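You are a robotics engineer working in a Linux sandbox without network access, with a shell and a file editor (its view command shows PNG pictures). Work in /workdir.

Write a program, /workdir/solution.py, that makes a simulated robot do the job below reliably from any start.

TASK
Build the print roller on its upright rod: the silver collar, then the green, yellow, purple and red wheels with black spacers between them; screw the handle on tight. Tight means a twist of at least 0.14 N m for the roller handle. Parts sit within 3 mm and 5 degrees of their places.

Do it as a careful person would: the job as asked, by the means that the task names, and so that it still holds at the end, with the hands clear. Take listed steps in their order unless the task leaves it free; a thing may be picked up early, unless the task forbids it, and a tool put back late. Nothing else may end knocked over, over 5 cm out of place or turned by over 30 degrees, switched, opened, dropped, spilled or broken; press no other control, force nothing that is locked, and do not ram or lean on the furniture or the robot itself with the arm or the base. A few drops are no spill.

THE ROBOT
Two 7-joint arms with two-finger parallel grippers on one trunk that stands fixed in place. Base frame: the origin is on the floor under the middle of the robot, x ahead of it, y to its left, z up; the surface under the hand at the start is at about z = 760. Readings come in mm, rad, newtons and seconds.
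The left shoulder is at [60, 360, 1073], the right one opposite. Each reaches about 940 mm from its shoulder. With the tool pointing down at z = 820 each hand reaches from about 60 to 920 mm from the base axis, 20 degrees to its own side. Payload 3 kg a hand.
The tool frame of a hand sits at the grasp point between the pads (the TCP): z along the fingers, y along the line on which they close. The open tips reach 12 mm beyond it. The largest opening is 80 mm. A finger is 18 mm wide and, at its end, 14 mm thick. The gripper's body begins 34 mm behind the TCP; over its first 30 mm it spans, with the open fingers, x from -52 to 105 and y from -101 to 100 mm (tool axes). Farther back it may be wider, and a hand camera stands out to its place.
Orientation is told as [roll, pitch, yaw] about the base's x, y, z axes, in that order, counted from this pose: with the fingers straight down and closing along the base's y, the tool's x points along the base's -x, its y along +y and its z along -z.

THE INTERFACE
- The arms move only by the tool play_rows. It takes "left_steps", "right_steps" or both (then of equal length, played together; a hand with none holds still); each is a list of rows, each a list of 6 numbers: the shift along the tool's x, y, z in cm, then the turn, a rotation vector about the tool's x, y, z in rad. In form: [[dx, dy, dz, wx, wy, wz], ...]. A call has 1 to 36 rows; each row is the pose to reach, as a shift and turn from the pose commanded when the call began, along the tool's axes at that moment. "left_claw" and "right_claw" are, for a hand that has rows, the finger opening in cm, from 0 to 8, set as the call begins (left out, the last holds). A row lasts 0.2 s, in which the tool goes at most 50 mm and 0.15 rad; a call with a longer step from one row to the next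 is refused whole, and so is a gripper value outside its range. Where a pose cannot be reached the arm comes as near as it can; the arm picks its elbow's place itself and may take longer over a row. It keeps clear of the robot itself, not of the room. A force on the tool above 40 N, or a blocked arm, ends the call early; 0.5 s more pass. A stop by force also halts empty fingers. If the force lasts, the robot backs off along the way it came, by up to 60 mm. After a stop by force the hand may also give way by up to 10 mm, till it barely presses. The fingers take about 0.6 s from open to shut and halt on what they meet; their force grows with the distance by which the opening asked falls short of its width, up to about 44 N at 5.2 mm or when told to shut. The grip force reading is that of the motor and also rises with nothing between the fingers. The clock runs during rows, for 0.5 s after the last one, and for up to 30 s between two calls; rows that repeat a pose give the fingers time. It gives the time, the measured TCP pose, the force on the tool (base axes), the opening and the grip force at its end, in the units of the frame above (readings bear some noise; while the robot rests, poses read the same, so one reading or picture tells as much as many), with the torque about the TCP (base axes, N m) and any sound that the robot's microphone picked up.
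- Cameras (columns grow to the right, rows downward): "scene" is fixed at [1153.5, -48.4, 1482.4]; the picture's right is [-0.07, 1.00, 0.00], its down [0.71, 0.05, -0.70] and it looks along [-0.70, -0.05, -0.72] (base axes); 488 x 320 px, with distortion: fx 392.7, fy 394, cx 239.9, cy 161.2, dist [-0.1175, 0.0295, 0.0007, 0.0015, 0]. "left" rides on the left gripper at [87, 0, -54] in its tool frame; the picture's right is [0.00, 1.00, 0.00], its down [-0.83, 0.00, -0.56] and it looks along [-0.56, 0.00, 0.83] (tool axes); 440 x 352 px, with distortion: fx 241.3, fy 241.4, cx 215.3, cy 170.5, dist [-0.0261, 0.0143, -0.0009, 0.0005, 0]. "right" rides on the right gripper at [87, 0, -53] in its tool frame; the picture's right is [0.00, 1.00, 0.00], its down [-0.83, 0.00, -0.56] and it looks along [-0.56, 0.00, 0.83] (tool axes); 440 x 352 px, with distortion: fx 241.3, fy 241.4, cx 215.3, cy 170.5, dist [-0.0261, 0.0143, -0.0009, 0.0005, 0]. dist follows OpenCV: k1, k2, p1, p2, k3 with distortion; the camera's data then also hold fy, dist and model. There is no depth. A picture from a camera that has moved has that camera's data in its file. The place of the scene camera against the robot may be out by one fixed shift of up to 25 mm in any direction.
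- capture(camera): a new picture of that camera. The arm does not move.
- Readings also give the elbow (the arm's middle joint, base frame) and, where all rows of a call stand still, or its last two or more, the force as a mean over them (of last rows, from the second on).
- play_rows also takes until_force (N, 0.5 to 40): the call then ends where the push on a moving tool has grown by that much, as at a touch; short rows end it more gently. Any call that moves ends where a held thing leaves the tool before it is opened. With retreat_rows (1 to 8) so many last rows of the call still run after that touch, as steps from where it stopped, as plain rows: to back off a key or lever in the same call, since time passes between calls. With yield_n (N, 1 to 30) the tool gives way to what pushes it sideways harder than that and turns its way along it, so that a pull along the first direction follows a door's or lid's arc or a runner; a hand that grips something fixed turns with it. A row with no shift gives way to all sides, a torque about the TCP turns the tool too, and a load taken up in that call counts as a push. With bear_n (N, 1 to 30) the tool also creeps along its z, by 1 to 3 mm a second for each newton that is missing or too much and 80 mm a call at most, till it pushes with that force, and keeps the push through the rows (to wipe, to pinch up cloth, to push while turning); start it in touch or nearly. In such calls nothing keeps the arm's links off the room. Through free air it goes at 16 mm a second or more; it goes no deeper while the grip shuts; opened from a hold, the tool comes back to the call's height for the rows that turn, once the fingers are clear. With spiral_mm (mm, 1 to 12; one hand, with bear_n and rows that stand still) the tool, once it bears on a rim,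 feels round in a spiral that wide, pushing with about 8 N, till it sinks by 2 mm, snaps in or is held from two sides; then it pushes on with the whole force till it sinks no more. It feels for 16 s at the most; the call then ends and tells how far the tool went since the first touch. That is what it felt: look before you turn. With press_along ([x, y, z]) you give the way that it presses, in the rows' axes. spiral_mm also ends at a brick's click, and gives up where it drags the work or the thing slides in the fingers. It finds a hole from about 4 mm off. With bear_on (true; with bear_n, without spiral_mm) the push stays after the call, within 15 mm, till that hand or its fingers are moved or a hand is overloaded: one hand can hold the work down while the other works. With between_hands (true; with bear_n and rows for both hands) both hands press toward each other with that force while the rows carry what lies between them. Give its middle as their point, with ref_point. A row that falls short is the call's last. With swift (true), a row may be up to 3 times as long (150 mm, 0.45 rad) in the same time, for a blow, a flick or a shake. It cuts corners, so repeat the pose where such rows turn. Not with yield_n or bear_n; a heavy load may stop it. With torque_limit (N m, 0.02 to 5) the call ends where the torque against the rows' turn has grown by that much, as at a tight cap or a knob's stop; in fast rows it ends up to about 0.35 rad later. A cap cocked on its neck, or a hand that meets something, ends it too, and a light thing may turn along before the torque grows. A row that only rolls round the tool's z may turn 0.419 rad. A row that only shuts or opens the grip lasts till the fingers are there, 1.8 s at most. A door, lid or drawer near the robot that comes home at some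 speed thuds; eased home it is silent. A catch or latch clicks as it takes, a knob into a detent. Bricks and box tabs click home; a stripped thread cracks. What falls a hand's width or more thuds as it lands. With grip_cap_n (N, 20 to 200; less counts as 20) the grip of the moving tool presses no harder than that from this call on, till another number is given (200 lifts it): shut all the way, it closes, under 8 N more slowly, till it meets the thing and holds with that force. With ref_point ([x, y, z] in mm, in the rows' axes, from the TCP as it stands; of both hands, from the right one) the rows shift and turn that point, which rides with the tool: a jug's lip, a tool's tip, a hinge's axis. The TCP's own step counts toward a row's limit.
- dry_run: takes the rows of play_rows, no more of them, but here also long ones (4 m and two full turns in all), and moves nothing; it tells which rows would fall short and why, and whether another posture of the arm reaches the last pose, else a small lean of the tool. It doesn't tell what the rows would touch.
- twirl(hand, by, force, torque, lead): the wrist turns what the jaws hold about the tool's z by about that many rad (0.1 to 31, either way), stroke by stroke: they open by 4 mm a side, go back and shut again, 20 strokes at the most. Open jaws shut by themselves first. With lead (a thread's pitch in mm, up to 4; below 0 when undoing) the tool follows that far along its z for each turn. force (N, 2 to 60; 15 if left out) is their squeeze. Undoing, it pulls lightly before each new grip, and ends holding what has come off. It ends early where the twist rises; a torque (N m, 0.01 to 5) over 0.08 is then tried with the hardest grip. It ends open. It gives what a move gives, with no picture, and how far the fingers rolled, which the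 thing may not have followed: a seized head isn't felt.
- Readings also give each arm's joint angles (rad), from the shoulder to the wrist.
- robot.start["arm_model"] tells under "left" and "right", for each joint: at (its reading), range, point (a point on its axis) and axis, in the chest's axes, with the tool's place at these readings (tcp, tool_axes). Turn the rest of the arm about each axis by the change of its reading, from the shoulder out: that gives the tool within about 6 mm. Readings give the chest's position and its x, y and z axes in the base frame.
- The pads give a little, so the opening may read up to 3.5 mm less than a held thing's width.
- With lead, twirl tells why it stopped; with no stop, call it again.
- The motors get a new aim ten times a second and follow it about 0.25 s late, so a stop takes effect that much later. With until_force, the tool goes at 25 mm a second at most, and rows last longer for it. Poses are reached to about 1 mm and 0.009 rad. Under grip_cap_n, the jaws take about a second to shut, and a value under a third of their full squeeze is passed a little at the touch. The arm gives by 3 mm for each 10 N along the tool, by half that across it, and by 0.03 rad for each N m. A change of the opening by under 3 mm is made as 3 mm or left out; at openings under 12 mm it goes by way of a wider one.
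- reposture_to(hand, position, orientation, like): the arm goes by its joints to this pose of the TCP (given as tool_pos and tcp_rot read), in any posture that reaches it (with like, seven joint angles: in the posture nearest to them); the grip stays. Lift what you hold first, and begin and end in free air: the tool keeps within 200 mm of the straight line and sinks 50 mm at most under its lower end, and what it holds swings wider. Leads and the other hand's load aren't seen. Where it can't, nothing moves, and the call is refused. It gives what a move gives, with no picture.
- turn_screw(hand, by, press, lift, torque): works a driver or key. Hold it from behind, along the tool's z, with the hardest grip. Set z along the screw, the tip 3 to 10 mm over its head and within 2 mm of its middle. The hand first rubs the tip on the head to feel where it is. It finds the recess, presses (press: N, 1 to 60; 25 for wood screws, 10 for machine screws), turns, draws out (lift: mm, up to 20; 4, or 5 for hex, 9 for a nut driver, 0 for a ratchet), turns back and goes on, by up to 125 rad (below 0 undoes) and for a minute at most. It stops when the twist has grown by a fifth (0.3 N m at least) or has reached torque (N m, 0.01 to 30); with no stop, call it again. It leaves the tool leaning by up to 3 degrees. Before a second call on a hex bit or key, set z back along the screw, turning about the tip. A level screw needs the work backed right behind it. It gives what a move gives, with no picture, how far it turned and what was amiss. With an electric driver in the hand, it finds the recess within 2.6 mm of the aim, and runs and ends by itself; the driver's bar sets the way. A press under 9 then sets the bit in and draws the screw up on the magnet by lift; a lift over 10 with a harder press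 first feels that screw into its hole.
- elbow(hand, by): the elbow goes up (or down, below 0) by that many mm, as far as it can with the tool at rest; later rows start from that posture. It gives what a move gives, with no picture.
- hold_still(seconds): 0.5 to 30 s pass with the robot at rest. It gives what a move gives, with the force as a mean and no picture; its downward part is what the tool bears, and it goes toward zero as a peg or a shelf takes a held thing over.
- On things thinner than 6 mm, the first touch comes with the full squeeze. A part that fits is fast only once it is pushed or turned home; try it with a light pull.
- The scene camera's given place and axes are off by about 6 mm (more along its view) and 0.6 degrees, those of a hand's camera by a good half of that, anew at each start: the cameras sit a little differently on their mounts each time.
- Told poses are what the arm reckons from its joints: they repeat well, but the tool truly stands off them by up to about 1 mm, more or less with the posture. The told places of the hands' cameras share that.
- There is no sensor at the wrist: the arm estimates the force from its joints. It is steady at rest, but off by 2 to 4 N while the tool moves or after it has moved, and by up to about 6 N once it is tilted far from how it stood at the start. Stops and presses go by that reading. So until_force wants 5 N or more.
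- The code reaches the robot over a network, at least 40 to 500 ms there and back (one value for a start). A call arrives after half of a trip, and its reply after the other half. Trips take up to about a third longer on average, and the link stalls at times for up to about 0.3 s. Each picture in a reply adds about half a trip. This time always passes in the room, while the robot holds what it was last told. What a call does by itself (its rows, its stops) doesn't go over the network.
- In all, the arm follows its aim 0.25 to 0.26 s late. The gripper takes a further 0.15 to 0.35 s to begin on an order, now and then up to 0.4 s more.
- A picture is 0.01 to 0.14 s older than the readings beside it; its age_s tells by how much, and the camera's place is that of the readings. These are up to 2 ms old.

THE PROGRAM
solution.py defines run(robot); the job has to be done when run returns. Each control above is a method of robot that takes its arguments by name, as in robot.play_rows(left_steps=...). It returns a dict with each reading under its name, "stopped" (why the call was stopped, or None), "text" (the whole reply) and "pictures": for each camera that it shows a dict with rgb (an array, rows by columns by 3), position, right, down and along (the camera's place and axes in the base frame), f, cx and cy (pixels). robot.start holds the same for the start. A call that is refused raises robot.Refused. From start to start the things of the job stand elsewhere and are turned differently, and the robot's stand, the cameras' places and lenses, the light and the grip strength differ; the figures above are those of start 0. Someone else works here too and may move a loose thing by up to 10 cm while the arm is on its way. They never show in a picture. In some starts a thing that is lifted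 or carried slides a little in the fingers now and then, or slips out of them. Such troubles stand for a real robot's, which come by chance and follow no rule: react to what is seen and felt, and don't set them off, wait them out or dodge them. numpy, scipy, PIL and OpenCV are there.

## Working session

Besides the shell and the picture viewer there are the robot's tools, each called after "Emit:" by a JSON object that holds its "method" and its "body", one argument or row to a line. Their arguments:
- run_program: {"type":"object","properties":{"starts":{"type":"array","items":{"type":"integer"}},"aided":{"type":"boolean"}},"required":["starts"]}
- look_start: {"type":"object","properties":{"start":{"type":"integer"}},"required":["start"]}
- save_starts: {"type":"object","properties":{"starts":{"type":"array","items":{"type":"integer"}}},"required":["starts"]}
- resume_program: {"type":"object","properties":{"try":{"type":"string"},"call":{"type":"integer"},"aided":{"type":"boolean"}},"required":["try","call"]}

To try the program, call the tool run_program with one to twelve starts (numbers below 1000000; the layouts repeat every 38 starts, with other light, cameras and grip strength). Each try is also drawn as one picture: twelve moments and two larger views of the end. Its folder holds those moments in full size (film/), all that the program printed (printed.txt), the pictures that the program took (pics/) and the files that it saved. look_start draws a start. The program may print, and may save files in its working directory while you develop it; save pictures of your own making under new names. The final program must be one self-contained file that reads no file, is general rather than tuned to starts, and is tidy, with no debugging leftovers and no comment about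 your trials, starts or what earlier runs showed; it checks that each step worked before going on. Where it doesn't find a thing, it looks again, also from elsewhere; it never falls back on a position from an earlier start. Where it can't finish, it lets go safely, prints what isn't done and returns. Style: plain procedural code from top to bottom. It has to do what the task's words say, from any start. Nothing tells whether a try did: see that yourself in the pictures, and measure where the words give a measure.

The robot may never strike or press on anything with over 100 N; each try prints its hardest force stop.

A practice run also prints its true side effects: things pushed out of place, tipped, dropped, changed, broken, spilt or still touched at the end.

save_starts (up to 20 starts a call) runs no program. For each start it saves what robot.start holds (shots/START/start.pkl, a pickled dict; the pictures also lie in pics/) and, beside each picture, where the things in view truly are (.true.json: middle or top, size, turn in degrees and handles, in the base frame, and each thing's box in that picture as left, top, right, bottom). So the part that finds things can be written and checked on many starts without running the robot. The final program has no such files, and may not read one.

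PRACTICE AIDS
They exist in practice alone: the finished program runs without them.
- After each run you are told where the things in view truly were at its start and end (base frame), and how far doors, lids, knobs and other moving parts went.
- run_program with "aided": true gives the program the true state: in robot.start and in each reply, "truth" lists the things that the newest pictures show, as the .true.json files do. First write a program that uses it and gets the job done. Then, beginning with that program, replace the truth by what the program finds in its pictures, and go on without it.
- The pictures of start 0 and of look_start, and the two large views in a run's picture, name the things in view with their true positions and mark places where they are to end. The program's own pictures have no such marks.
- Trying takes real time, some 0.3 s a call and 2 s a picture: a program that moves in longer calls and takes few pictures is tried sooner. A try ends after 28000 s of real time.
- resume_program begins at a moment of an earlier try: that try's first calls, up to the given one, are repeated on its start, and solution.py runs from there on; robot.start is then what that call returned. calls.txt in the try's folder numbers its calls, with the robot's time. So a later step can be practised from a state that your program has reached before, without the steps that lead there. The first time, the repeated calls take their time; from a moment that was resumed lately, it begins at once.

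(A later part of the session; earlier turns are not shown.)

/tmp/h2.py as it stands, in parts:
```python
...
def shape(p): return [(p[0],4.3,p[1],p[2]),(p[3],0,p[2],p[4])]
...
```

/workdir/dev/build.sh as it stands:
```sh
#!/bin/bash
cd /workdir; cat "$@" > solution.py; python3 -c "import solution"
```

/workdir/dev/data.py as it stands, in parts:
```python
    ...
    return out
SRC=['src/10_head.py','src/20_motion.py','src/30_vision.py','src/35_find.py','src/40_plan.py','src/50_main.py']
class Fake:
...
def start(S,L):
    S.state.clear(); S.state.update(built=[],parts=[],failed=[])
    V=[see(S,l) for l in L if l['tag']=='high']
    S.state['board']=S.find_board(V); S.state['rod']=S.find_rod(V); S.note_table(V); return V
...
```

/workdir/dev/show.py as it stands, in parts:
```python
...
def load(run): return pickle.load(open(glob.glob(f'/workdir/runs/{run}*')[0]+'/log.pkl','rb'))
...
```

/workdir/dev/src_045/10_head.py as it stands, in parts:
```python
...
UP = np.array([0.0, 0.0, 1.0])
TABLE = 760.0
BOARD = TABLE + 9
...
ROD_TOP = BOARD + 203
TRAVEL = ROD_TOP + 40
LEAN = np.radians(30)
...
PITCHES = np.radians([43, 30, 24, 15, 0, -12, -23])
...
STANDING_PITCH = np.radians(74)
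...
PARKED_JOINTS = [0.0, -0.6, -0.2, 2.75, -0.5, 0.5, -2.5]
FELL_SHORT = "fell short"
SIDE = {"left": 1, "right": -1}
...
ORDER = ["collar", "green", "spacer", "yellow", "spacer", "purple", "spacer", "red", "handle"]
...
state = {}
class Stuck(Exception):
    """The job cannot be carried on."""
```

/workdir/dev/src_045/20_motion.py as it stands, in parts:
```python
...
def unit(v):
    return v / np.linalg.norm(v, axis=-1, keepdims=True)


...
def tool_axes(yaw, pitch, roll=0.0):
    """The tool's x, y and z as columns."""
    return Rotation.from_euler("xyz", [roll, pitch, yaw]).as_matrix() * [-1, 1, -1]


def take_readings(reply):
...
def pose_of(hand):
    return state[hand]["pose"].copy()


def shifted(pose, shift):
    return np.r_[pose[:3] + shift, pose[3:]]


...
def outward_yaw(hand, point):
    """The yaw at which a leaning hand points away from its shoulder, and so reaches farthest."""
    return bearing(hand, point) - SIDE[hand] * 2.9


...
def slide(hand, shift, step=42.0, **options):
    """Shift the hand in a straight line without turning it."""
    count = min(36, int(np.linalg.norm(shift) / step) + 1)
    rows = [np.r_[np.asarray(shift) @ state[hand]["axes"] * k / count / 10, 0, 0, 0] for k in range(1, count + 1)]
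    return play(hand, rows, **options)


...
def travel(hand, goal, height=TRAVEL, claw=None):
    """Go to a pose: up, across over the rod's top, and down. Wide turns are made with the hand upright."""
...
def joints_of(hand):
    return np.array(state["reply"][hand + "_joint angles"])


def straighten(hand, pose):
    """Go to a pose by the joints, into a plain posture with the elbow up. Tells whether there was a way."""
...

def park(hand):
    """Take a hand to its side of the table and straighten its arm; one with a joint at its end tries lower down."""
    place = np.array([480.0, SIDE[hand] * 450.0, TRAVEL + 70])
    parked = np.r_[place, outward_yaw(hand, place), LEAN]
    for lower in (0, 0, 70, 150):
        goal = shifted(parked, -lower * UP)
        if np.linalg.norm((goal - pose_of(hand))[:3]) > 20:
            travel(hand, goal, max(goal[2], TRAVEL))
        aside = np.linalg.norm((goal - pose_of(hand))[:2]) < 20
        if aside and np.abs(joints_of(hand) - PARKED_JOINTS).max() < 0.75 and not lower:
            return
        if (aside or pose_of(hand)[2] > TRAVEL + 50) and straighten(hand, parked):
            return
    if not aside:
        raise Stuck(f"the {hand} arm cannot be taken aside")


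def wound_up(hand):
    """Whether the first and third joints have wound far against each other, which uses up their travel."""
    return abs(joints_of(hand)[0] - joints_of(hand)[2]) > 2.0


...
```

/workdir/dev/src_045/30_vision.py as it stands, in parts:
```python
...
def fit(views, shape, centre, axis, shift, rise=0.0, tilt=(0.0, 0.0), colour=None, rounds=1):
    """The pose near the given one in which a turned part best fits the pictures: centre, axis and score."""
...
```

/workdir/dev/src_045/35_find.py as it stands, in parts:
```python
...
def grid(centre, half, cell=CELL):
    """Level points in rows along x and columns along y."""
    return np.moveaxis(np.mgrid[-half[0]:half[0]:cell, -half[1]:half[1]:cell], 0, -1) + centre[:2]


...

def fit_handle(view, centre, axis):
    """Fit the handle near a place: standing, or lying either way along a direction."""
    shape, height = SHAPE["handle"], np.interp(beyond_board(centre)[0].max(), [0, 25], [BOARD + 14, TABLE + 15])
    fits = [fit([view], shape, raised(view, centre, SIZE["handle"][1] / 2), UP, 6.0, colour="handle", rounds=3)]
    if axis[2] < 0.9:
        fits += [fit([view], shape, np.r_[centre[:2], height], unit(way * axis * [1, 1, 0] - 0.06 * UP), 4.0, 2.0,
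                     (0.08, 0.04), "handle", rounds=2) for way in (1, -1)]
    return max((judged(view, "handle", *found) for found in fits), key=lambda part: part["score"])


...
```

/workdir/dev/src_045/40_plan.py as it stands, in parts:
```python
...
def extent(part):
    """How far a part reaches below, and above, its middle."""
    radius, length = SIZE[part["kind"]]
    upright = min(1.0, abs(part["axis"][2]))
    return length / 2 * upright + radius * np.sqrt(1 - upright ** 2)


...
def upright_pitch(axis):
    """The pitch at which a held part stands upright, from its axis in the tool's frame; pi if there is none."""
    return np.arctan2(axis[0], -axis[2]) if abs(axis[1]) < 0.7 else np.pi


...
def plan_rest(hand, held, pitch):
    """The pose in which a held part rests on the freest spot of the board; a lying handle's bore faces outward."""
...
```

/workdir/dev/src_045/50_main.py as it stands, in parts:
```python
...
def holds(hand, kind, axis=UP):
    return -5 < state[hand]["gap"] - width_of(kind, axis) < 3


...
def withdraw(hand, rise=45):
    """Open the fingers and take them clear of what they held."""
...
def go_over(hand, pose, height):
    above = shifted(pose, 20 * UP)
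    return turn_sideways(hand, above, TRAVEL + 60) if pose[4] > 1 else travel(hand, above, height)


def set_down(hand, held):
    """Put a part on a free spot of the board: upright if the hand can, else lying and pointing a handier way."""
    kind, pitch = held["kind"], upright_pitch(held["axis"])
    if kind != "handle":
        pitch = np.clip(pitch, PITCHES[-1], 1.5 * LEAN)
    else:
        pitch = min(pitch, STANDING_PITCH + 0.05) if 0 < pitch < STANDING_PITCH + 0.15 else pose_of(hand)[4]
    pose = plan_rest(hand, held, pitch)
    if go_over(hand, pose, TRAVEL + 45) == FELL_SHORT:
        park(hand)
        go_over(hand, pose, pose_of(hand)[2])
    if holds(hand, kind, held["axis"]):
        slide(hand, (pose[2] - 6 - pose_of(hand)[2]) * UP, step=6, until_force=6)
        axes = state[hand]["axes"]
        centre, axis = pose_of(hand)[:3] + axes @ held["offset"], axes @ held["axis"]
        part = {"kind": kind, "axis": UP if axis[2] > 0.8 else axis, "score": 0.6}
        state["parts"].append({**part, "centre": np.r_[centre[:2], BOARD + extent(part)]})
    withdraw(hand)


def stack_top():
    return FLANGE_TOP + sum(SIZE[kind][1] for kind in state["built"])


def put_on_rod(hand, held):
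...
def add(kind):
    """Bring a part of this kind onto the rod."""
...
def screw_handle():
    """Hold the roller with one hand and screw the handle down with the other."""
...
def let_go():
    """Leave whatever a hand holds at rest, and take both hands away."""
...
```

```bash
cd /workdir; cp dev/final_045.py solution.py; for s in 273 121 159; do echo == $s; awk '/^GRIP handle/{f=1} f' runs/046_start$s/dbg.txt | head -48 | cut -c1-260 | sed -e 's/ F \[[^]]*\] Tz [^ ]* [^ ]*//' ; done
```

```text
== 273
GRIP handle right [687.67, -225.23, 786.44, 2.91, 0.52] clear 16.4 score 0.57 [0.97, -0.23, -0.1] err [-0.9, 0.5, -0.5] tilt 94
  #181 t320 l park<make_ready<hover_over [478.9, 449.9, 1081.0] [0.01, 0.52, -2.68] gap 79.9 J [-0.24, -0.59, 0.04, 2.79, -0.23, 0.44, -2.7]  
  #182 t323 r hover_over<take<add [687.9, -224.7, 832.0] [-0.0, 0.52, 2.9] gap 45.9 J [0.19, 0.57, -0.05, 2.02, -1.22, 0.17, -1.58]  
 #183 pic42 right hover_over<take<add
PARTS h0.51(678,-223)
GRIP handle right [689.88, -225.8, 787.36, 2.9, 0.52] clear 17.3 score 0.51 [0.97, -0.24, -0.07] err [1.3, 0.1, 0.5] tilt 94
  #184 t326 r settle<lower_to<pinch [689.7, -225.8, 813.1] [-0.0, 0.52, 2.9] gap 45.9 J [0.22, 0.62, -0.08, 1.99, -1.27, 0.15, -1.52]  
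  #185 t327 r slide<lower_to<pinch [689.5, -225.1, 786.2] [-0.0, 0.52, 2.91] gap 45.9 J [0.25, 0.69, -0.13, 1.94, -1.34, 0.12, -1.42]  
  #186 t329 r set_jaws<pinch<take [689.8, -226.0, 786.1] [-0.0, 0.52, 2.9] gap 24.8 J [0.25, 0.69, -0.13, 1.94, -1.34, 0.13, -1.42]  
  #187 t330 r slide<pinch<take [690.5, -226.1, 826.8] [-0.0, 0.52, 2.9] gap 24.8 J [0.19, 0.59, -0.06, 2.01, -1.22, 0.18, -1.57]  
 #188 pic43 right pinch<take<add
HELD handle True [-13.2, 1.1, -2.3] pitch 134 tilt 104 err [0.0, -1.2, -1.8] tilt 94
REST [557.64, -189.44, 794.69, 0.68, 0.52]
  #189 t336 r go_over<set_down<add [613.2, -204.5, 1056.7] [0.0, -0.0, 1.61] gap 24.8 J [0.01, 0.1, 0.27, 1.99, -0.03, 1.06, -1.32]  
  #190 t340 r go_over<set_down<add [557.0, -189.5, 814.9] [0.0, 0.53, 0.68] gap 24.8 J [0.18, 0.61, 0.22, 1.87, -0.29, 1.2, -0.11]  
  #191 t342 r slide<set_down<add [557.0, -189.8, 788.6] [0.0, 0.53, 0.68] gap 24.8 J [0.18, 0.66, 0.21, 1.86, -0.3, 1.16, -0.1]  
  #192 t343 r set_jaws<withdraw<set_down [556.9, -189.6, 788.7] [0.0, 0.53, 0.67] gap 46.6 J [0.18, 0.66, 0.21, 1.86, -0.3, 1.16, -0.1]  
  #193 t344 r slide<withdraw<set_down [557.1, -189.8, 834.2] [0.0, 0.52, 0.67] gap 46.6 J [0.17, 0.57, 0.22, 1.88, -0.27, 1.23, -0.12]  
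GRIP handle right [556.71, -187.96, 793.9, 0.64, -0.52] clear 20.6 score 0.60 [-0.78, -0.58, -0.24] err [-111.9, 42.0, -34.0] tilt 94
  #194 t350 r hover_over<take<add [556.2, -188.3, 838.6] [0.0, -0.52, 0.64] gap 46.6 J [0.21, 0.38, 0.25, 2.27, 1.92, 0.02, -2.14]  
 #195 pic44 right hover_over<take<add
PARTS h0.59(567,-183)
GRIP handle right [557.46, -189.91, 787.32, 0.67, -0.33] clear 44.1 score 0.59 [-0.79, -0.62, -0.05] err [-1.1, -1.5, 0.1] tilt 94
  #196 t355 r settle<lower_to<pinch [557.2, -189.6, 812.1] [-0.0, -0.33, 0.67] gap 46.6 J [0.36, 0.41, 0.08, 2.38, 1.0, 0.04, -1.23]  
  #197 t357 r slide<lower_to<pinch [557.6, -189.8, 787.2] [-0.0, -0.33, 0.67] gap 46.6 J [0.27, 0.49, 0.19, 2.34, 1.08, -0.02, -1.33]  
  #198 t359 r set_jaws<pinch<take [557.7, -189.7, 787.3] [-0.0, -0.33, 0.67] gap 24.8 J [0.26, 0.49, 0.19, 2.34, 1.08, -0.02, -1.33]  
  #199 t359 r slide<pinch<take [557.5, -189.4, 827.8] [-0.0, -0.33, 0.67] gap 24.8 J [0.41, 0.36, 0.02, 2.41, 0.93, 0.08, -1.15]  
 #200 pic45 right pinch<take<add
HELD handle True [-11.5, -0.2, 7.5] pitch 74 tilt 93 err [0.1, -0.4, -0.5] tilt 93
REST [565.39, -184.39, 817.23, -1.96, 1.29]
  #201 t366 r turn_sideways<go_over<set_down [544.2, -240.5, 1072.0] [-0.0, 0.0, -0.96] gap 24.8 J [0.34, -0.14, -0.09, 2.23, -0.02, 1.06, 1.21]  
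  #202 t371 r turn_sideways<go_over<set_down [564.8, -184.1, 876.3] [-0.01, 1.29, -1.97] gap 24.8 J [0.46, 0.4, -0.41, 2.41, 1.96, 1.28, 0.42]  
  #203 t373 r turn_sideways<go_over<set_down [566.5, -184.3, 837.5] [0.0, 1.29, -1.96] gap 24.8 J [0.44, 0.51, -0.38, 2.37, 2.0, 1.31, 0.36]  
  #204 t375 r slide<set_down<add [566.9, -184.4, 815.0] [0.01, 1.29, -1.96] gap 24.8 J [0.42, 0.58, -0.36, 2.34, 2.02, 1.34, 0.33] STOP stopped in row 5 (right hand): the force on the tool changed by as much as was asked; the 
  #205 t376 r set_jaws<withdraw<set_down [566.9, -184.4, 815.0] [0.0, 1.29, -1.96] gap 46.6 J [0.42, 0.58, -0.36, 2.34, 2.02, 1.34, 0.33]  
  #206 t381 r withdraw<set_down<add [539.7, -248.3, 1082.6] [0.0, 0.21, -1.36] gap 46.6 J [0.3, -0.17, -0.13, 2.24, 0.21, 1.09, 1.43]  
  #207 t383 r withdraw<set_down<add [539.4, -248.1, 1081.7] [-0.0, -0.0, -0.96] gap 46.6 J [0.32, -0.17, -0.09, 2.23, -0.02, 1.08, 1.21]  
GRIP handle right [568.27, -180.69, 826.89, 3.28, 0.52] clear 101.1 score 0.60 [0.0, 0.0, 1.0] err [0.3, 0.3, -21.0] tilt 93
  #208 t388 r hover_over<take<add [555.5, -211.6, 1043.3] [0.0, -0.0, 1.37] gap 46.6 J [0.44, -0.06, -0.14, 2.21, -0.01, 0.99, -1.07]  
  #209 t394 r hover_over<take<add [568.9, -181.8, 906.6] [0.0, 0.53, -2.99] gap 46.6 J [0.65, 0.22, -0.46, 2.44, -1.12, -0.06, -1.93]  
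  #210 t395 r hover_over<take<add [568.1, -180.5, 872.0] [-0.01, 0.52, -3.01] gap 46.6 J [0.96, 0.42, -0.8, 2.37, -1.31, -0.24, -1.63]  
 #211 pic46 right hover_over<take<add
PARTS h0.55(569,-180)
GRIP handle right [569.33, -179.64, 826.89, 3.28, 0.52] clear 101.1 score 0.55 [0.0, 0.0, 1.0] err [0.3, 0.4, 0.0] tilt 0
  #212 t397 r settle<lower_to<pinch [568.6, -179.7, 851.9] [0.0, 0.52, -3.0] gap 46.6 J [1.09, 0.56, -0.93, 2.37, -1.18, -0.35, -1.67]  
  #213 t400 r slide<lower_to<pinch [570.5, -179.2, 826.3] [0.0, 0.52, -3.0] gap 46.6 J [1.12, 0.69, -0.95, 2.36, -1.06, -0.44, -1.71]  
  #214 t401 r set_jaws<pinch<take [570.4, -179.0, 826.5] [0.0, 0.52, -3.0] gap 25.9 J [1.12, 0.69, -0.95, 2.36, -1.06, -0.45, -1.71]  
  #215 t402 r slide<pinch<take [570.4, -178.6, 866.6] [0.0, 0.52, -3.0] gap 25.9 J [1.02, 0.46, -0.86, 2.36, -1.28, -0.27, -1.64]  
== 121
GRIP handle right [688.78, -224.27, 787.33, 2.9, 0.52] clear 17.3 score 0.60 [0.97, -0.23, -0.09] err [0.2, 0.5, 0.4] tilt 94
  #166 t298 l park<make_ready<hover_over [480.3, 450.1, 1081.2] [0.0, 0.52, -2.69] gap 80.0 J [-0.35, -0.59, 0.16, 2.79, -0.09, 0.42, -2.81]  
  #167 t302 r hover_over<take<add [689.4, -223.4, 834.3] [-0.0, 0.52, 2.9] gap 46.1 J [0.26, 0.57, -0.12, 2.03, -1.15, 0.15, -1.62]  
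 #168 pic39 right hover_over<take<add
PARTS h0.52(679,-222)
GRIP handle right [690.28, -225.11, 788.46, 2.9, 0.52] clear 17.6 score 0.52 [0.97, -0.24, -0.07] err [1.7, -0.2, 1.6] tilt 94
  #169 t304 r settle<lower_to<pinch [690.0, -225.1, 813.3] [-0.0, 0.52, 2.9] gap 46.1 J [0.28, 0.62, -0.16, 2.0, -1.2, 0.12, -1.55]  
  #170 t306 r slide<lower_to<pinch [690.9, -225.5, 787.9] [0.0, 0.52, 2.9] gap 46.1 J [0.32, 0.69, -0.2, 1.95, -1.25, 0.09, -1.48]  
  #171 t307 r set_jaws<pinch<take [690.4, -225.4, 787.8] [0.0, 0.52, 2.9] gap 24.9 J [0.32, 0.69, -0.2, 1.96, -1.25, 0.09, -1.47]  
  #172 t308 r slide<pinch<take [690.6, -225.4, 828.0] [0.0, 0.52, 2.9] gap 24.9 J [0.26, 0.58, -0.12, 2.02, -1.16, 0.15, -1.61]  
 #173 pic40 right pinch<take<add
HELD handle True [-14.8, 0.8, -0.6] pitch 134 tilt 104 err [0.6, -0.0, -2.9] tilt 94
REST [557.85, -188.24, 796.92, 0.67, 0.52]
  #174 t314 r go_over<set_down<add [612.6, -203.1, 1056.5] [0.0, -0.0, 1.6] gap 24.9 J [0.06, 0.09, 0.22, 1.99, -0.02, 1.06, -1.31]  
  #175 t320 r go_over<set_down<add [558.3, -189.4, 816.9] [-0.01, 0.52, 0.67] gap 24.9 J [0.22, 0.6, 0.18, 1.88, -0.26, 1.19, -0.12]  
  #176 t321 r slide<set_down<add [558.4, -189.9, 791.6] [-0.01, 0.52, 0.67] gap 24.9 J [0.22, 0.65, 0.17, 1.87, -0.27, 1.15, -0.11]  
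  #177 t323 r set_jaws<withdraw<set_down [558.4, -189.9, 791.7] [-0.01, 0.52, 0.67] gap 46.7 J [0.22, 0.65, 0.17, 1.87, -0.27, 1.15, -0.11]  
  #178 t324 r slide<withdraw<set_down [558.0, -189.8, 836.5] [-0.01, 0.52, 0.67] gap 46.7 J [0.21, 0.56, 0.18, 1.88, -0.25, 1.22, -0.13]  
GRIP handle right [558.9, -188.06, 794.03, 0.64, -0.53] clear 20.1 score 0.60 [-0.78, -0.58, -0.24] err [-108.8, 41.9, -33.9] tilt 94
  #179 t330 r hover_over<take<add [559.8, -187.4, 839.5] [0.0, -0.52, 0.64] gap 46.7 J [0.22, 0.38, 0.24, 2.27, 1.9, 0.02, -2.12]  
 #180 pic41 right hover_over<take<add
PARTS h0.57(570,-181)
GRIP handle right [560.99, -188.45, 788.12, 0.67, -0.34] clear 44.2 score 0.57 [-0.78, -0.62, -0.06] err [0.4, 1.0, 0.8] tilt 94
  #181 t334 r settle<lower_to<pinch [560.1, -189.4, 813.5] [0.0, -0.34, 0.67] gap 46.7 J [0.39, 0.41, 0.05, 2.37, 1.04, 0.07, -1.27]  
  #182 t334 r settle<lower_to<pinch [561.5, -188.8, 811.9] [-0.0, -0.33, 0.66] gap 46.7 J [0.41, 0.42, 0.04, 2.37, 1.03, 0.06, -1.25]  
  #183 t335 r settle<lower_to<pinch [560.2, -187.9, 813.3] [-0.0, -0.34, 0.66] gap 46.7 J [0.41, 0.41, 0.03, 2.37, 1.03, 0.07, -1.24]  
  #184 t337 r slide<lower_to<pinch [561.6, -188.1, 788.7] [-0.0, -0.34, 0.66] gap 46.7 J [0.32, 0.49, 0.13, 2.32, 1.12, 0.01, -1.35]  
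  #185 t339 r set_jaws<pinch<take [561.7, -188.3, 788.8] [-0.0, -0.34, 0.67] gap 24.9 J [0.32, 0.49, 0.14, 2.32, 1.12, 0.01, -1.36]  
  #186 t340 r slide<pinch<take [562.1, -189.4, 828.0] [-0.0, -0.33, 0.67] gap 24.9 J [0.45, 0.37, -0.02, 2.39, 0.96, 0.1, -1.18]  
 #187 pic42 right pinch<take<add
HELD handle True [-10.3, 0.9, 7.6] pitch 74 tilt 93 err [1.1, 0.9, 0.2] tilt 93
REST [565.11, -183.11, 816.12, -1.96, 1.29]
  #188 t346 r turn_sideways<go_over<set_down [541.8, -238.8, 1071.9] [0.0, 0.0, -0.96] gap 24.9 J [0.37, -0.15, -0.12, 2.24, -0.02, 1.05, 1.22]  
  #189 t351 r turn_sideways<go_over<set_down [565.2, -182.4, 875.6] [-0.0, 1.29, -1.96] gap 24.9 J [0.5, 0.4, -0.43, 2.4, 1.96, 1.28, 0.42]  
  #190 t352 r turn_sideways<go_over<set_down [565.2, -183.7, 836.6] [0.01, 1.29, -1.95] gap 24.9 J [0.46, 0.52, -0.4, 2.37, 2.01, 1.34, 0.36]  
  #191 t354 r slide<set_down<add [565.5, -182.9, 814.6] [0.01, 1.29, -1.96] gap 24.9 J [0.45, 0.58, -0.38, 2.34, 2.03, 1.35, 0.33] STOP stopped in row 5 (right hand): the force on the tool changed by as much as was asked; the c
  #192 t356 r set_jaws<withdraw<set_down [565.0, -183.8, 814.6] [0.01, 1.29, -1.96] gap 46.7 J [0.44, 0.58, -0.38, 2.34, 2.03, 1.36, 0.33]  
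  #193 t361 r withdraw<set_down<add [539.4, -247.5, 1082.6] [-0.0, 0.21, -1.36] gap 46.7 J [0.32, -0.17, -0.15, 2.23, 0.2, 1.09, 1.44]  
  #194 t363 r withdraw<set_down<add [537.9, -248.4, 1081.5] [0.0, 0.0, -0.96] gap 46.7 J [0.34, -0.18, -0.11, 2.24, -0.02, 1.07, 1.2]  
GRIP handle right [568.06, -179.17, 826.89, 3.28, 0.52] clear 101.1 score 0.60 [0.0, 0.0, 1.0] err [-1.9, 2.8, -20.0] tilt 93
  #195 t368 r hover_over<take<add [555.1, -210.7, 1043.0] [0.0, 0.0, 1.37] gap 46.7 J [0.46, -0.06, -0.16, 2.21, -0.02, 0.99, -1.07]  
  #196 t373 r hover_over<take<add [568.3, -179.1, 907.5] [-0.0, 0.53, -3.01] gap 46.7 J [0.66, 0.21, -0.46, 2.45, -1.1, -0.05, -1.93]  
  #197 t375 r hover_over<take<add [566.6, -179.4, 870.3] [-0.0, 0.52, -3.01] gap 46.7 J [1.01, 0.44, -0.85, 2.37, -1.29, -0.25, -1.63]  
 #198 pic43 right hover_over<take<add
PARTS h0.53(567,-179)
GRIP handle right [567.4, -179.39, 826.89, 3.28, 0.52] clear 101.1 score 0.53 [0.0, 0.0, 1.0] err [0.4, 0.6, 0.0] tilt 0
  #199 t377 r settle<lower_to<pinch [568.9, -179.7, 852.9] [-0.0, 0.52, -3.01] gap 46.7 J [1.09, 0.55, -0.93, 2.37, -1.19, -0.35, -1.66]  
  #200 t379 r settle<lower_to<pinch [567.1, -178.5, 852.2] [0.0, 0.52, -2.99] gap 46.7 J [1.08, 0.55, -0.92, 2.37, -1.21, -0.34, -1.66]  
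== 159
GRIP handle right [687.64, -223.84, 787.21, 2.9, 0.52] clear 17.2 score 0.58 [0.96, -0.24, -0.11] err [-0.9, 1.0, 0.3] tilt 94
  #173 t322 l park<make_ready<hover_over [480.0, 449.6, 1081.3] [0.0, 0.53, -2.69] gap 80.1 J [-0.45, -0.61, 0.28, 2.8, 0.06, 0.42, -2.91]  
  #174 t326 r hover_over<take<add [688.2, -224.6, 834.1] [0.0, 0.52, 2.9] gap 45.9 J [0.14, 0.56, 0.0, 2.02, -1.24, 0.21, -1.56]  
 #175 pic41 right hover_over<take<add
PARTS h0.40(677,-222)
GRIP handle right [688.48, -224.54, 788.49, 2.9, 0.52] clear 18.4 score 0.40 [0.97, -0.24, -0.09] err [-0.1, 0.4, 1.6] tilt 94
  #176 t328 r settle<lower_to<pinch [688.7, -224.9, 812.9] [-0.0, 0.52, 2.9] gap 45.9 J [0.17, 0.62, -0.03, 1.99, -1.3, 0.18, -1.49]  
  #177 t330 r slide<lower_to<pinch [688.5, -224.0, 789.0] [-0.0, 0.52, 2.9] gap 45.9 J [0.2, 0.68, -0.06, 1.95, -1.37, 0.16, -1.41]  
  #178 t331 r set_jaws<pinch<take [688.2, -224.6, 789.0] [0.0, 0.52, 2.9] gap 24.6 J [0.2, 0.68, -0.06, 1.95, -1.37, 0.16, -1.41]  
  #179 t332 r slide<pinch<take [688.4, -225.4, 828.6] [0.0, 0.52, 2.9] gap 24.6 J [0.15, 0.58, -0.0, 2.01, -1.25, 0.2, -1.55]  
 #180 pic42 right pinch<take<add
HELD handle True [-13.0, 0.8, -2.3] pitch 127 tilt 97 err [-0.9, 0.9, 1.1] tilt 94
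REST [558.62, -187.92, 790.56, 0.63, 0.52]
  #181 t338 r go_over<set_down<add [612.4, -203.1, 1057.5] [-0.0, 0.0, 1.58] gap 24.6 J [-0.02, 0.09, 0.31, 1.99, -0.04, 1.06, -1.28]  
  #182 t343 r go_over<set_down<add [558.4, -186.5, 810.5] [0.0, 0.52, 0.64] gap 24.6 J [0.15, 0.63, 0.24, 1.86, -0.28, 1.2, -0.08]  
  #183 t345 r slide<set_down<add [558.4, -186.6, 789.7] [0.0, 0.52, 0.64] gap 24.6 J [0.16, 0.67, 0.23, 1.85, -0.29, 1.17, -0.07] STOP stopped in row 5 (right hand): the force on the tool changed by as much as was asked; the c
  #184 t346 r set_jaws<withdraw<set_down [558.5, -186.6, 789.7] [0.0, 0.52, 0.64] gap 46.8 J [0.16, 0.67, 0.23, 1.85, -0.29, 1.17, -0.07]  
  #185 t348 r slide<withdraw<set_down [557.6, -186.7, 834.6] [0.0, 0.52, 0.64] gap 46.8 J [0.15, 0.58, 0.25, 1.87, -0.26, 1.24, -0.09]  
GRIP handle right [558.43, -185.73, 789.69, 0.64, -0.4] clear 35.4 score 0.60 [-0.8, -0.59, -0.12] err [-109.0, 45.4, -36.9] tilt 94
  #186 t352 r hover_over<take<add [559.4, -186.3, 834.3] [0.0, -0.4, 0.64] gap 46.8 J [-0.04, 0.38, 0.44, 2.47, 0.63, -0.09, -0.93]  
 #187 pic43 right hover_over<take<add
PARTS h0.60(568,-177)
GRIP handle right [558.54, -184.4, 789.26, 0.63, -0.34] clear 45.2 score 0.60 [-0.8, -0.59, -0.06] err [1.2, 3.7, 1.9] tilt 94
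  #188 t356 r settle<lower_to<pinch [558.6, -184.1, 815.3] [0.0, -0.34, 0.64] gap 46.8 J [0.14, 0.41, 0.26, 2.44, 0.59, -0.02, -0.86]  
  #189 t357 r settle<lower_to<pinch [557.9, -183.8, 813.8] [0.0, -0.34, 0.64] gap 46.8 J [0.14, 0.41, 0.27, 2.44, 0.59, -0.03, -0.86]  
  #190 t359 r slide<lower_to<pinch [558.7, -184.5, 788.5] [0.0, -0.34, 0.64] gap 46.8 J [0.1, 0.5, 0.31, 2.41, 0.59, -0.09, -0.88]  
  #191 t360 r set_jaws<pinch<take [558.9, -184.5, 788.8] [-0.0, -0.34, 0.64] gap 24.6 J [0.1, 0.5, 0.31, 2.42, 0.59, -0.1, -0.88]  
  #192 t361 r slide<pinch<take [559.2, -185.6, 828.3] [-0.0, -0.34, 0.64] gap 24.6 J [0.18, 0.37, 0.23, 2.45, 0.58, 0.0, -0.84]  
 #193 pic44 right pinch<take<add
HELD handle True [-10.6, 1.8, 6.2] pitch 74 tilt 94 err [0.8, 3.0, 2.0] tilt 93
REST [565.37, -182.13, 815.87, -1.96, 1.3]
  #194 t368 r turn_sideways<go_over<set_down [542.6, -237.0, 1072.3] [0.0, -0.0, -0.96] gap 24.6 J [0.07, -0.15, 0.17, 2.24, 0.03, 1.05, 1.18]  
  #195 t373 r turn_sideways<go_over<set_down [565.1, -182.4, 875.1] [-0.03, 1.3, -1.99] gap 24.6 J [0.18, 0.38, -0.12, 2.4, 1.92, 1.19, 0.39]  
  #196 t374 r turn_sideways<go_over<set_down [565.4, -182.3, 837.1] [0.01, 1.3, -1.95] gap 24.6 J [0.17, 0.49, -0.11, 2.35, 1.95, 1.22, 0.31]  
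  #197 t376 r slide<set_down<add [565.1, -181.0, 814.3] [0.0, 1.3, -1.96] gap 24.6 J [0.16, 0.55, -0.1, 2.33, 1.96, 1.24, 0.28] STOP stopped in row 5 (right hand): the force on the tool changed by as much as was asked; the comma
  #198 t378 r set_jaws<withdraw<set_down [565.0, -182.1, 814.4] [0.0, 1.3, -1.96] gap 46.8 J [0.16, 0.55, -0.1, 2.33, 1.96, 1.24, 0.28]  
  #199 t383 r withdraw<set_down<add [537.6, -247.0, 1081.8] [0.0, 0.21, -1.36] gap 46.8 J [0.02, -0.18, 0.13, 2.24, 0.26, 1.09, 1.39]  
  #200 t384 r withdraw<set_down<add [538.7, -246.7, 1081.9] [0.0, 0.0, -0.96] gap 46.8 J [0.05, -0.18, 0.17, 2.24, 0.04, 1.08, 1.16]  
GRIP handle right [567.95, -178.85, 826.89, 3.28, 0.52] clear 101.1 score 0.60 [0.0, 0.0, 1.0] err [0.9, 1.1, -20.0] tilt 93
  #201 t390 r hover_over<take<add [554.2, -209.9, 1043.3] [-0.0, 0.01, 1.38] gap 46.8 J [0.19, -0.06, 0.1, 2.22, -0.0, 0.99, -1.08]  
  #202 t395 r hover_over<take<add [569.0, -177.6, 907.0] [-0.0, 0.52, -3.01] gap 46.8 J [0.34, 0.2, -0.14, 2.42, -1.24, 0.0, -1.83]  
  #203 t396 r hover_over<take<add [568.1, -178.9, 872.6] [-0.01, 0.52, -3.01] gap 46.8 J [0.43, 0.32, -0.25, 2.31, -1.65, -0.04, -1.4]  
 #204 pic45 right hover_over<take<add
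PARTS h0.52(566,-179)
GRIP handle right [565.95, -178.85, 826.89, 3.28, 0.52] clear 101.1 score 0.52 [0.0, 0.0, 1.0] err [-1.1, 0.2, 0.0] tilt 0
  #205 t399 r settle<lower_to<pinch [565.5, -179.2, 852.2] [0.01, 0.52, -3.0] gap 46.8 J [0.38, 0.37, -0.19, 2.25, -1.9, -0.02, -1.15]  
  #206 t401 r slide<lower_to<pinch [566.0, -178.5, 826.3] [0.01, 0.52, -2.99] gap 46.8 J [0.29, 0.44, -0.08, 2.2, -2.08, 0.02, -0.98]  
  #207 t402 r set_jaws<pinch<take [566.0, -178.3, 826.4] [0.01, 0.52, -3.0] gap 25.8 J [0.29, 0.44, -0.08, 2.2, -2.08, 0.02, -0.98]  
```

```bash
cd /workdir; cat > dev/probe47.py <<'EOF'


def run(robot):
    state.clear()
    state.update(robot=robot, built=ORDER[:8], parts=[], failed=[], chest=robot.start["chest position"])
    take_readings(robot.start)
    show = lambda tag: print(tag, np.round(pose_of("right"), 2).tolist(), np.round(joints_of("right"), 2).tolist(), state["right"]["gap"])
    print([k for k in robot.start if k not in ("text",)])
    print(robot.start["text"][:1500])
    if "arm_model" in robot.start:
        print(robot.start["arm_model"]["right"]["range"])
    show("start")
    axes = state["right"]["axes"]
    def dry(tag, shift, dyaw=0.0, dpitch=0.0):
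        pose = pose_of("right") + [*shift, dyaw, dpitch]
        row = np.r_[np.array(shift) @ axes / 10, Rotation.from_matrix(axes.T @ tool_axes(*pose[3:])).as_rotvec()]
        try:
            print(tag, robot.dry_run(right_steps=[[float(v) for v in row]])["text"][:420].replace("\n", " | "))
        except robot.Refused as e:
            print(tag, "refused", e)
    dry("up", [0, 0, 100]); dry("down", [0, 0, -80]); dry("aside", [-80, -260, 0]); dry("pitch+", [0, 0, 0], 0, 0.35)
    dry("pitch+ up", [0, 0, 100], 0, 0.35); dry("yaw-", [0, 0, 0], -0.6); dry("yaw+", [0, 0, 0], 0.6)
EOF
dev/build.sh src/*.py dev/probe47.py
```

```text
(no output)
```

Emit:
{"method": "resume_program", "body": {
  "try": "045_start273",
  "call": 197
}}

```text
start 273: the program ran to its end; ended at 353 s after 7 calls; force stops 0; side effects: roller handle is still touched; picture: runs/047_start273/film.png
truly, at the start (base frame, mm): collar middle [535.0, -145.0, 774.0], turned -90.0 degrees; print wheel middle [645.0, -150.0, 779.0], turned -90.0 degrees; spacer ring middle [544.0, 140.0, 774.0], turned 67.0 degrees; print wheel middle [629.0, 283.0, 779.0], turned -122.0 degrees; spacer ring middle [599.0, -222.0, 774.0], turned -176.0 degrees; print wheel middle [645.0, -60.0, 779.0], turned -90.0 degrees; spacer ring middle [496.0, 17.0, 774.0], turned 110.0 degrees; print wheel middle [620.0, 165.0, 779.0], turned -45.0 degrees; roller handle middle [678.0, -219.0, 783.0], turned -17.0 degrees; roller rod middle [645.0, 50.0, 870.0], turned -90.0 degrees; roller work board middle [575.0, 50.0, 782.0], turned -90.0 degrees; bottle cap middle [770.0, 250.0, 766.0], turned -90.0 degrees; spare mixing cup middle [810.0, -255.0, 775.0], turned -50.0 degrees; paint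 jar lid middle [840.0, 265.0, 765.0], turned -70.0 degrees; round paintbrush middle [822.0, -350.0, 771.0], turned 0.0 degrees; violet paint jar middle [805.0, 33.0, 779.0], turned -98.0 degrees
truly, at the end (base frame, mm): collar middle [645.0, 50.0, 844.0], turned -78.0 degrees; print wheel middle [645.0, 50.0, 859.0], turned -22.0 degrees; spacer ring middle [645.0, 50.0, 904.0], turned 62.0 degrees; print wheel middle [645.0, 50.0, 889.0], turned -140.0 degrees; spacer ring middle [645.0, 50.0, 874.0], turned -154.0 degrees; print wheel middle [645.0, 50.0, 919.0], turned -92.0 degrees; spacer ring middle [645.0, 50.0, 934.0], turned 121.0 degrees; print wheel middle [645.0, 50.0, 949.0], turned -44.0 degrees; roller handle middle [570.0, -183.0, 927.0], turned 138.0 degrees; wide flat paintbrush middle [763.0, -70.0, 794.0], turned 65.0 degrees; roller rod middle [645.0, 50.0, 870.0], turned -90.0 degrees; roller work board middle [575.0, 50.0, 782.0], turned -90.0 degrees; spare mixing cup middle [810.0, -255.0, 775.0], turned -50.0 degrees; mixing cup middle [782.0, -36.0, 775.0], turned -90.0 degrees; round paintbrush middle [822.0, -350.0, 771.0], turned 0.0 degrees; fine liner brush middle [820.0, -390.0, 770.0], turned 0.0 degrees
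r_gap', 'left_grasp_force', 'left_joint angles', 'left_elbow', 'right_tool_pos', 'right_tcp_rot', 'right_ft_force', 'right_wrist_torque', 'right_finger_gap', 'right_grasp_force', 'right_joint angles', 'right_elbow', 'right hand out of reach, approached as far as the arm can', "right joints allow a turn about the tool's z of", 'chest position', 'chest axes', 'pictures', 'arm_model']
clock: 352.7
left_tool_pos: [480.8, 450.3, 1084.0]
left_tcp_rot: [0.0, 0.522, -2.691]
left_ft_force: [2.5, 0.1, -0.4]
left_wrist_torque: [-0.22, 0.24, -0.13]
left_finger_gap: 79.9
left_grasp_force: 0.1
left_joint angles: [-0.225, -0.583, 0.024, 2.78, -0.255, 0.449, -2.691]
left_elbow: [-41.9, 334.9, 1382.1]
right_tool_pos: [558.0, -190.2, 929.8]
right_tcp_rot: [-0.003, -0.339, 0.637]
right_ft_force: [-0.1, -1.2, -2.7]
right_wrist_torque: [0.04, 0.0, -0.03]
right_finger_gap: 24.8
right_grasp_force: 41.0
right_joint angles: [-0.211, 0.45, 0.62, 1.883, 2.855, -0.572, -3.243]
right_elbow: [264.1, -354.9, 1328.1]
right hand out of reach, approached as far as the arm can: row 3 (row 3: joint 5, 6 at its end (1 is at the shoulder); short by 19.0 mm and 0.017 rad)
right joints allow a turn about the tool's z of: [5.236, -0.524]
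chest position: [-0.2, 0.2, 1072.9]
chest axes: [[1.0, 0.0, 0.0001], [0.0, 1.0, 0.0], [-0.0001, 0.0, 1.0]]
[[-2.86234, 2.86234], [-1.72788, 1.72788], [-2.86234, 2.86234], [0.10472, 3.03687], [-2.86234, 2.86234], [-0.57596, 3.12414], [-3.64774, 2.07694]]
start [558.0, -190.2, 929.8, 0.64, -0.34] [-0.21, 0.45, 0.62, 1.88, 2.86, -0.57, -3.24] 24.8
up right hand would fall short: row 1 (row 1: joint 5, 6 at its end (1 is at the shoulder); short by 99.0 mm and 0.0 rad; another posture of the arm reaches the last pose)
down every row is in reach
aside right hand would fall short: row 1 (row 1: joint 6, 7 at its end (1 is at the shoulder); short by 12.0 mm and 0.017 rad; another posture of the arm reaches the last pose)
pitch+ right hand would fall short: row 1 (row 1: joint 5, 6 at its end (1 is at the shoulder); short by 1.0 mm and 0.349 rad; another posture of the arm reaches the last pose)
pitch+ up right hand would fall short: row 1 (row 1: joint 5, 6 at its end (1 is at the shoulder); short by 98.0 mm and 0.349 rad; another posture of the arm reaches the last pose)
yaw- every row is in reach
yaw+ right hand would fall short: row 1 (row 1: joint 5, 6 at its end (1 is at the shoulder); short by 1.0 mm and 0.541 rad; another posture of the arm reaches the last pose)
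```

```bash
cd /workdir; cp dev/final_045.py solution.py; ls -d runs/04[7-9]*; cat runs/047*/printed.txt | cut -c1-700
```

```text
runs/047_start273
['stopped', 'clock', 'left_tool_pos', 'left_tcp_rot', 'left_ft_force', 'left_wrist_torque', 'left_finger_gap', 'left_grasp_force', 'left_joint angles', 'left_elbow', 'right_tool_pos', 'right_tcp_rot', 'right_ft_force', 'right_wrist_torque', 'right_finger_gap', 'right_grasp_force', 'right_joint angles', 'right_elbow', 'right hand out of reach, approached as far as the arm can', "right joints allow a turn about the tool's z of", 'chest position', 'chest axes', 'pictures', 'arm_model']
clock: 352.7
left_tool_pos: [480.8, 450.3, 1084.0]
left_tcp_rot: [0.0, 0.522, -2.691]
left_ft_force: [2.5, 0.1, -0.4]
left_wrist_torque: [-0.22, 0.24, -0.13]
left_finger_gap: 79.9
left_grasp_force: 0.1
left_joint angles: [-0.225, -0.583, 0.024, 2.78, -0.255, 0.449, -2.691]
left_elbow: [-41.9, 334.9, 1382.1]
right_tool_pos: [558.0, -190.2, 929.8]
right_tcp_rot: [-0.003, -0.339, 0.637]
right_ft_force: [-0.1, -1.2, -2.7]
right_wrist_torque: [0.04, 0.0, -0.03]
right_finger_gap: 24.8
right_grasp_force: 41.0
right_joint angles: [-0.211, 0.45, 0.62, 1.883, 2.855, -0.572, -3.243]
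right_elbow: [264.1, -354.9, 1328.1]
right hand out of reach, approached as far as the arm can: row 3 (row 3: joint 5, 6 at its end (1 is at the shoulder); short by 19.0 mm and 0.017 rad)
right joints allow a turn about the tool's z of: [5.236, -0.524]
chest position: [-0.2, 0.2, 1072.9]
chest axes: [[1.0, 0.0, 0.0001], [0.0, 1.0, 0.0], [-0.0001, 0.0, 1.0]]
[[-2.86234, 2.86234], [-1.72788, 1.72788], [-2.86234, 2.86234], [0.10472, 3.03687], [-2.86234, 2.86234], [-0.57596, 3.12414], [-3.64774, 2.07694]]
start [558.0, -190.2, 929.8, 0.64, -0.34] [-0.21, 0.45, 0.62, 1.88, 2.86, -0.57, -3.24] 24.8
up right hand would fall short: row 1 (row 1: joint 5, 6 at its end (1 is at the shoulder); short by 99.0 mm and 0.0 rad; another posture of the arm reaches the last pose)
down every row is in reach
aside right hand would fall short: row 1 (row 1: joint 6, 7 at its end (1 is at the shoulder); short by 12.0 mm and 0.017 rad; another posture of the arm reaches the last pose)
pitch+ right hand would fall short: row 1 (row 1: joint 5, 6 at its end (1 is at the shoulder); short by 1.0 mm and 0.349 rad; another posture of the arm reaches the last pose)
pitch+ up right hand would fall short: row 1 (row 1: joint 5, 6 at its end (1 is at the shoulder); short by 98.0 mm and 0.349 rad; another posture of the arm reaches the last pose)
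yaw- every row is in reach
yaw+ right hand would fall short: row 1 (row 1: joint 5, 6 at its end (1 is at the shoulder); short by 1.0 mm and 0.541 rad; another posture of the arm reaches the last pose)
```

```bash
cd /workdir; python3 - <<'EOF'
p='src/20_motion.py'; s=open(p).read()
old=s[s.index('def park(hand)'):s.index('def wound_up')]
new='''def get_aside(hand):
    """Take a hand to its side of the table and straighten its arm. Tells whether it got there.

    An arm with a joint at its end tries lower down; one that cannot rise feels its way out sideways.
    """
    place = np.array([480.0, SIDE[hand] * 450.0, TRAVEL + 70])
    parked = np.r_[place, outward_yaw(hand, place), LEAN]
    for lower in (0, 0, 70, 150):
        goal = shifted(parked, -lower * UP)
        if np.linalg.norm((goal - pose_of(hand))[:3]) > 20:
            travel(hand, goal, max(goal[2], TRAVEL))
        aside = np.linalg.norm((goal - pose_of(hand))[:2]) < 20
        if aside and np.abs(joints_of(hand) - PARKED_JOINTS).max() < 0.75 and not lower:
            return True
        if (aside or pose_of(hand)[2] > TRAVEL + 50) and straighten(hand, parked):
            return True
    if aside or pose_of(hand)[2] < BOARD + 75:
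        return aside
    slide(hand, [0, place[1] - pose_of(hand)[1], 0], step=12, until_force=8)
    return abs(place[1] - pose_of(hand)[1]) < 120 and straighten(hand, parked)


def park(hand):
    if not get_aside(hand):
        raise Stuck(f"the {hand} arm cannot be taken aside")


'''
s=s.replace(old,new); open(p,'w').write(s)

p='src/35_find.py'; s=open(p).read()
old='''def fit_handle(view, centre, axis):'''
new='''def lying(axis):
    """The axis of the handle as it lies pointing this way; its flange raises the end with the bore."""
    return unit(unit(axis * [1, 1, 0]) - 0.06 * UP)


def fit_handle(view, centre, axis):'''
s=s.replace(old,new)
old='''        fits += [fit([view], shape, np.r_[centre[:2], height], unit(way * axis * [1, 1, 0] - 0.06 * UP), 4.0, 2.0,
                     (0.08, 0.04), "handle", rounds=2) for way in (1, -1)]
'''
new='''        fits += [fit([view], shape, np.r_[centre[:2], height], lying(way * axis), 4.0, 2.0, (0.08, 0.04), "handle",
                     rounds=2) for way in (1, -1)]
'''
assert s.count(old)==1; s=s.replace(old,new); open(p,'w').write(s)

p='src/50_main.py'; s=open(p).read()
old=s[s.index('def set_down'):s.index('def stack_top')]
new='''def set_down(hand, held):
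    """Put a part on a free spot of the board: upright if the hand can, else lying and pointing a handier way.

    A hand that cannot get there lowers the part where it is, till it touches.
    """
    kind, pitch = held["kind"], upright_pitch(held["axis"])
    if kind != "handle":
        pitch = np.clip(pitch, PITCHES[-1], 1.5 * LEAN)
    else:
        pitch = min(pitch, STANDING_PITCH + 0.05) if 0 < pitch < STANDING_PITCH + 0.15 else pose_of(hand)[4]
    pose = plan_rest(hand, held, pitch)
    if go_over(hand, pose, TRAVEL + 45) == FELL_SHORT and get_aside(hand):
        go_over(hand, pose, pose_of(hand)[2])
    if holds(hand, kind, held["axis"]):
        lowest = pose[2] - 6 if np.linalg.norm(pose[:3] - pose_of(hand)[:3]) < 40 else TABLE + 12
        slide(hand, (lowest - pose_of(hand)[2]) * UP, step=6, until_force=6)
        axes = state[hand]["axes"]
        centre, axis = pose_of(hand)[:3] + axes @ held["offset"], axes @ held["axis"]
        part = {"kind": kind, "axis": UP if axis[2] > 0.8 else lying(axis), "score": 0.6}
        state["parts"].append({**part, "centre": np.r_[centre[:2], BOARD + extent(part)]})
    withdraw(hand)


'''
s=s.replace(old,new); open(p,'w').write(s)
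EOF
awk 'length>120' src/*.py
cat > dev/probe48.py <<'EOF'


def run(robot):
    state.clear()
    state.update(robot=robot, built=ORDER[:8], parts=[], failed=[], chest=robot.start["chest position"], arms=robot.start["arm_model"])
    state["arms"] = {h: {"point": [np.array([60.0, SIDE[h] * 360.0, 0.0])]} for h in SIDE}
    take_readings(robot.start)
    state["board"] = np.array([575.0, 50.0]), 0.0
    state["rod"] = np.array([645.0, 50.0, ROD_TOP])
    state["area"] = grid(state["board"][0] + [50, 0], (240, 540))
    state["on_table"] = np.ones(state["area"].shape[:2], np.uint8)
    state["clutter"] = np.zeros((*state["on_table"].shape, 3), np.float32)
    held = state["right"]["held"] = {"kind": "handle", "offset": np.array([-11.0, 0, 7.0]), "axis": np.array([np.sin(1.29), 0, -np.cos(1.29)])}
    if MODE == "stuck":
        globals()["straighten"] = lambda *a: False
        globals()["BOARD_"] = BOARD
    set_down("right", held)
    if MODE != "stuck":
        add("handle"); state["built"].append("handle"); print("twist", screw_handle())
    let_go()
MODE = "free"
EOF
python3 - <<'EOF'
import pickle
s=pickle.load(open('/workdir/shots/0/start.pkl','rb')); print(s['arm_model']['left']['point'][0], s['arm_model']['right']['point'][0], s['chest position'])
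EOF
dev/build.sh src/*.py dev/probe48.py dev/shim.py
```

```text
[60.0, 360.0, 0.0] [60.0, -360.0, 0.0] [0.0, -0.0, 1073.1]
```

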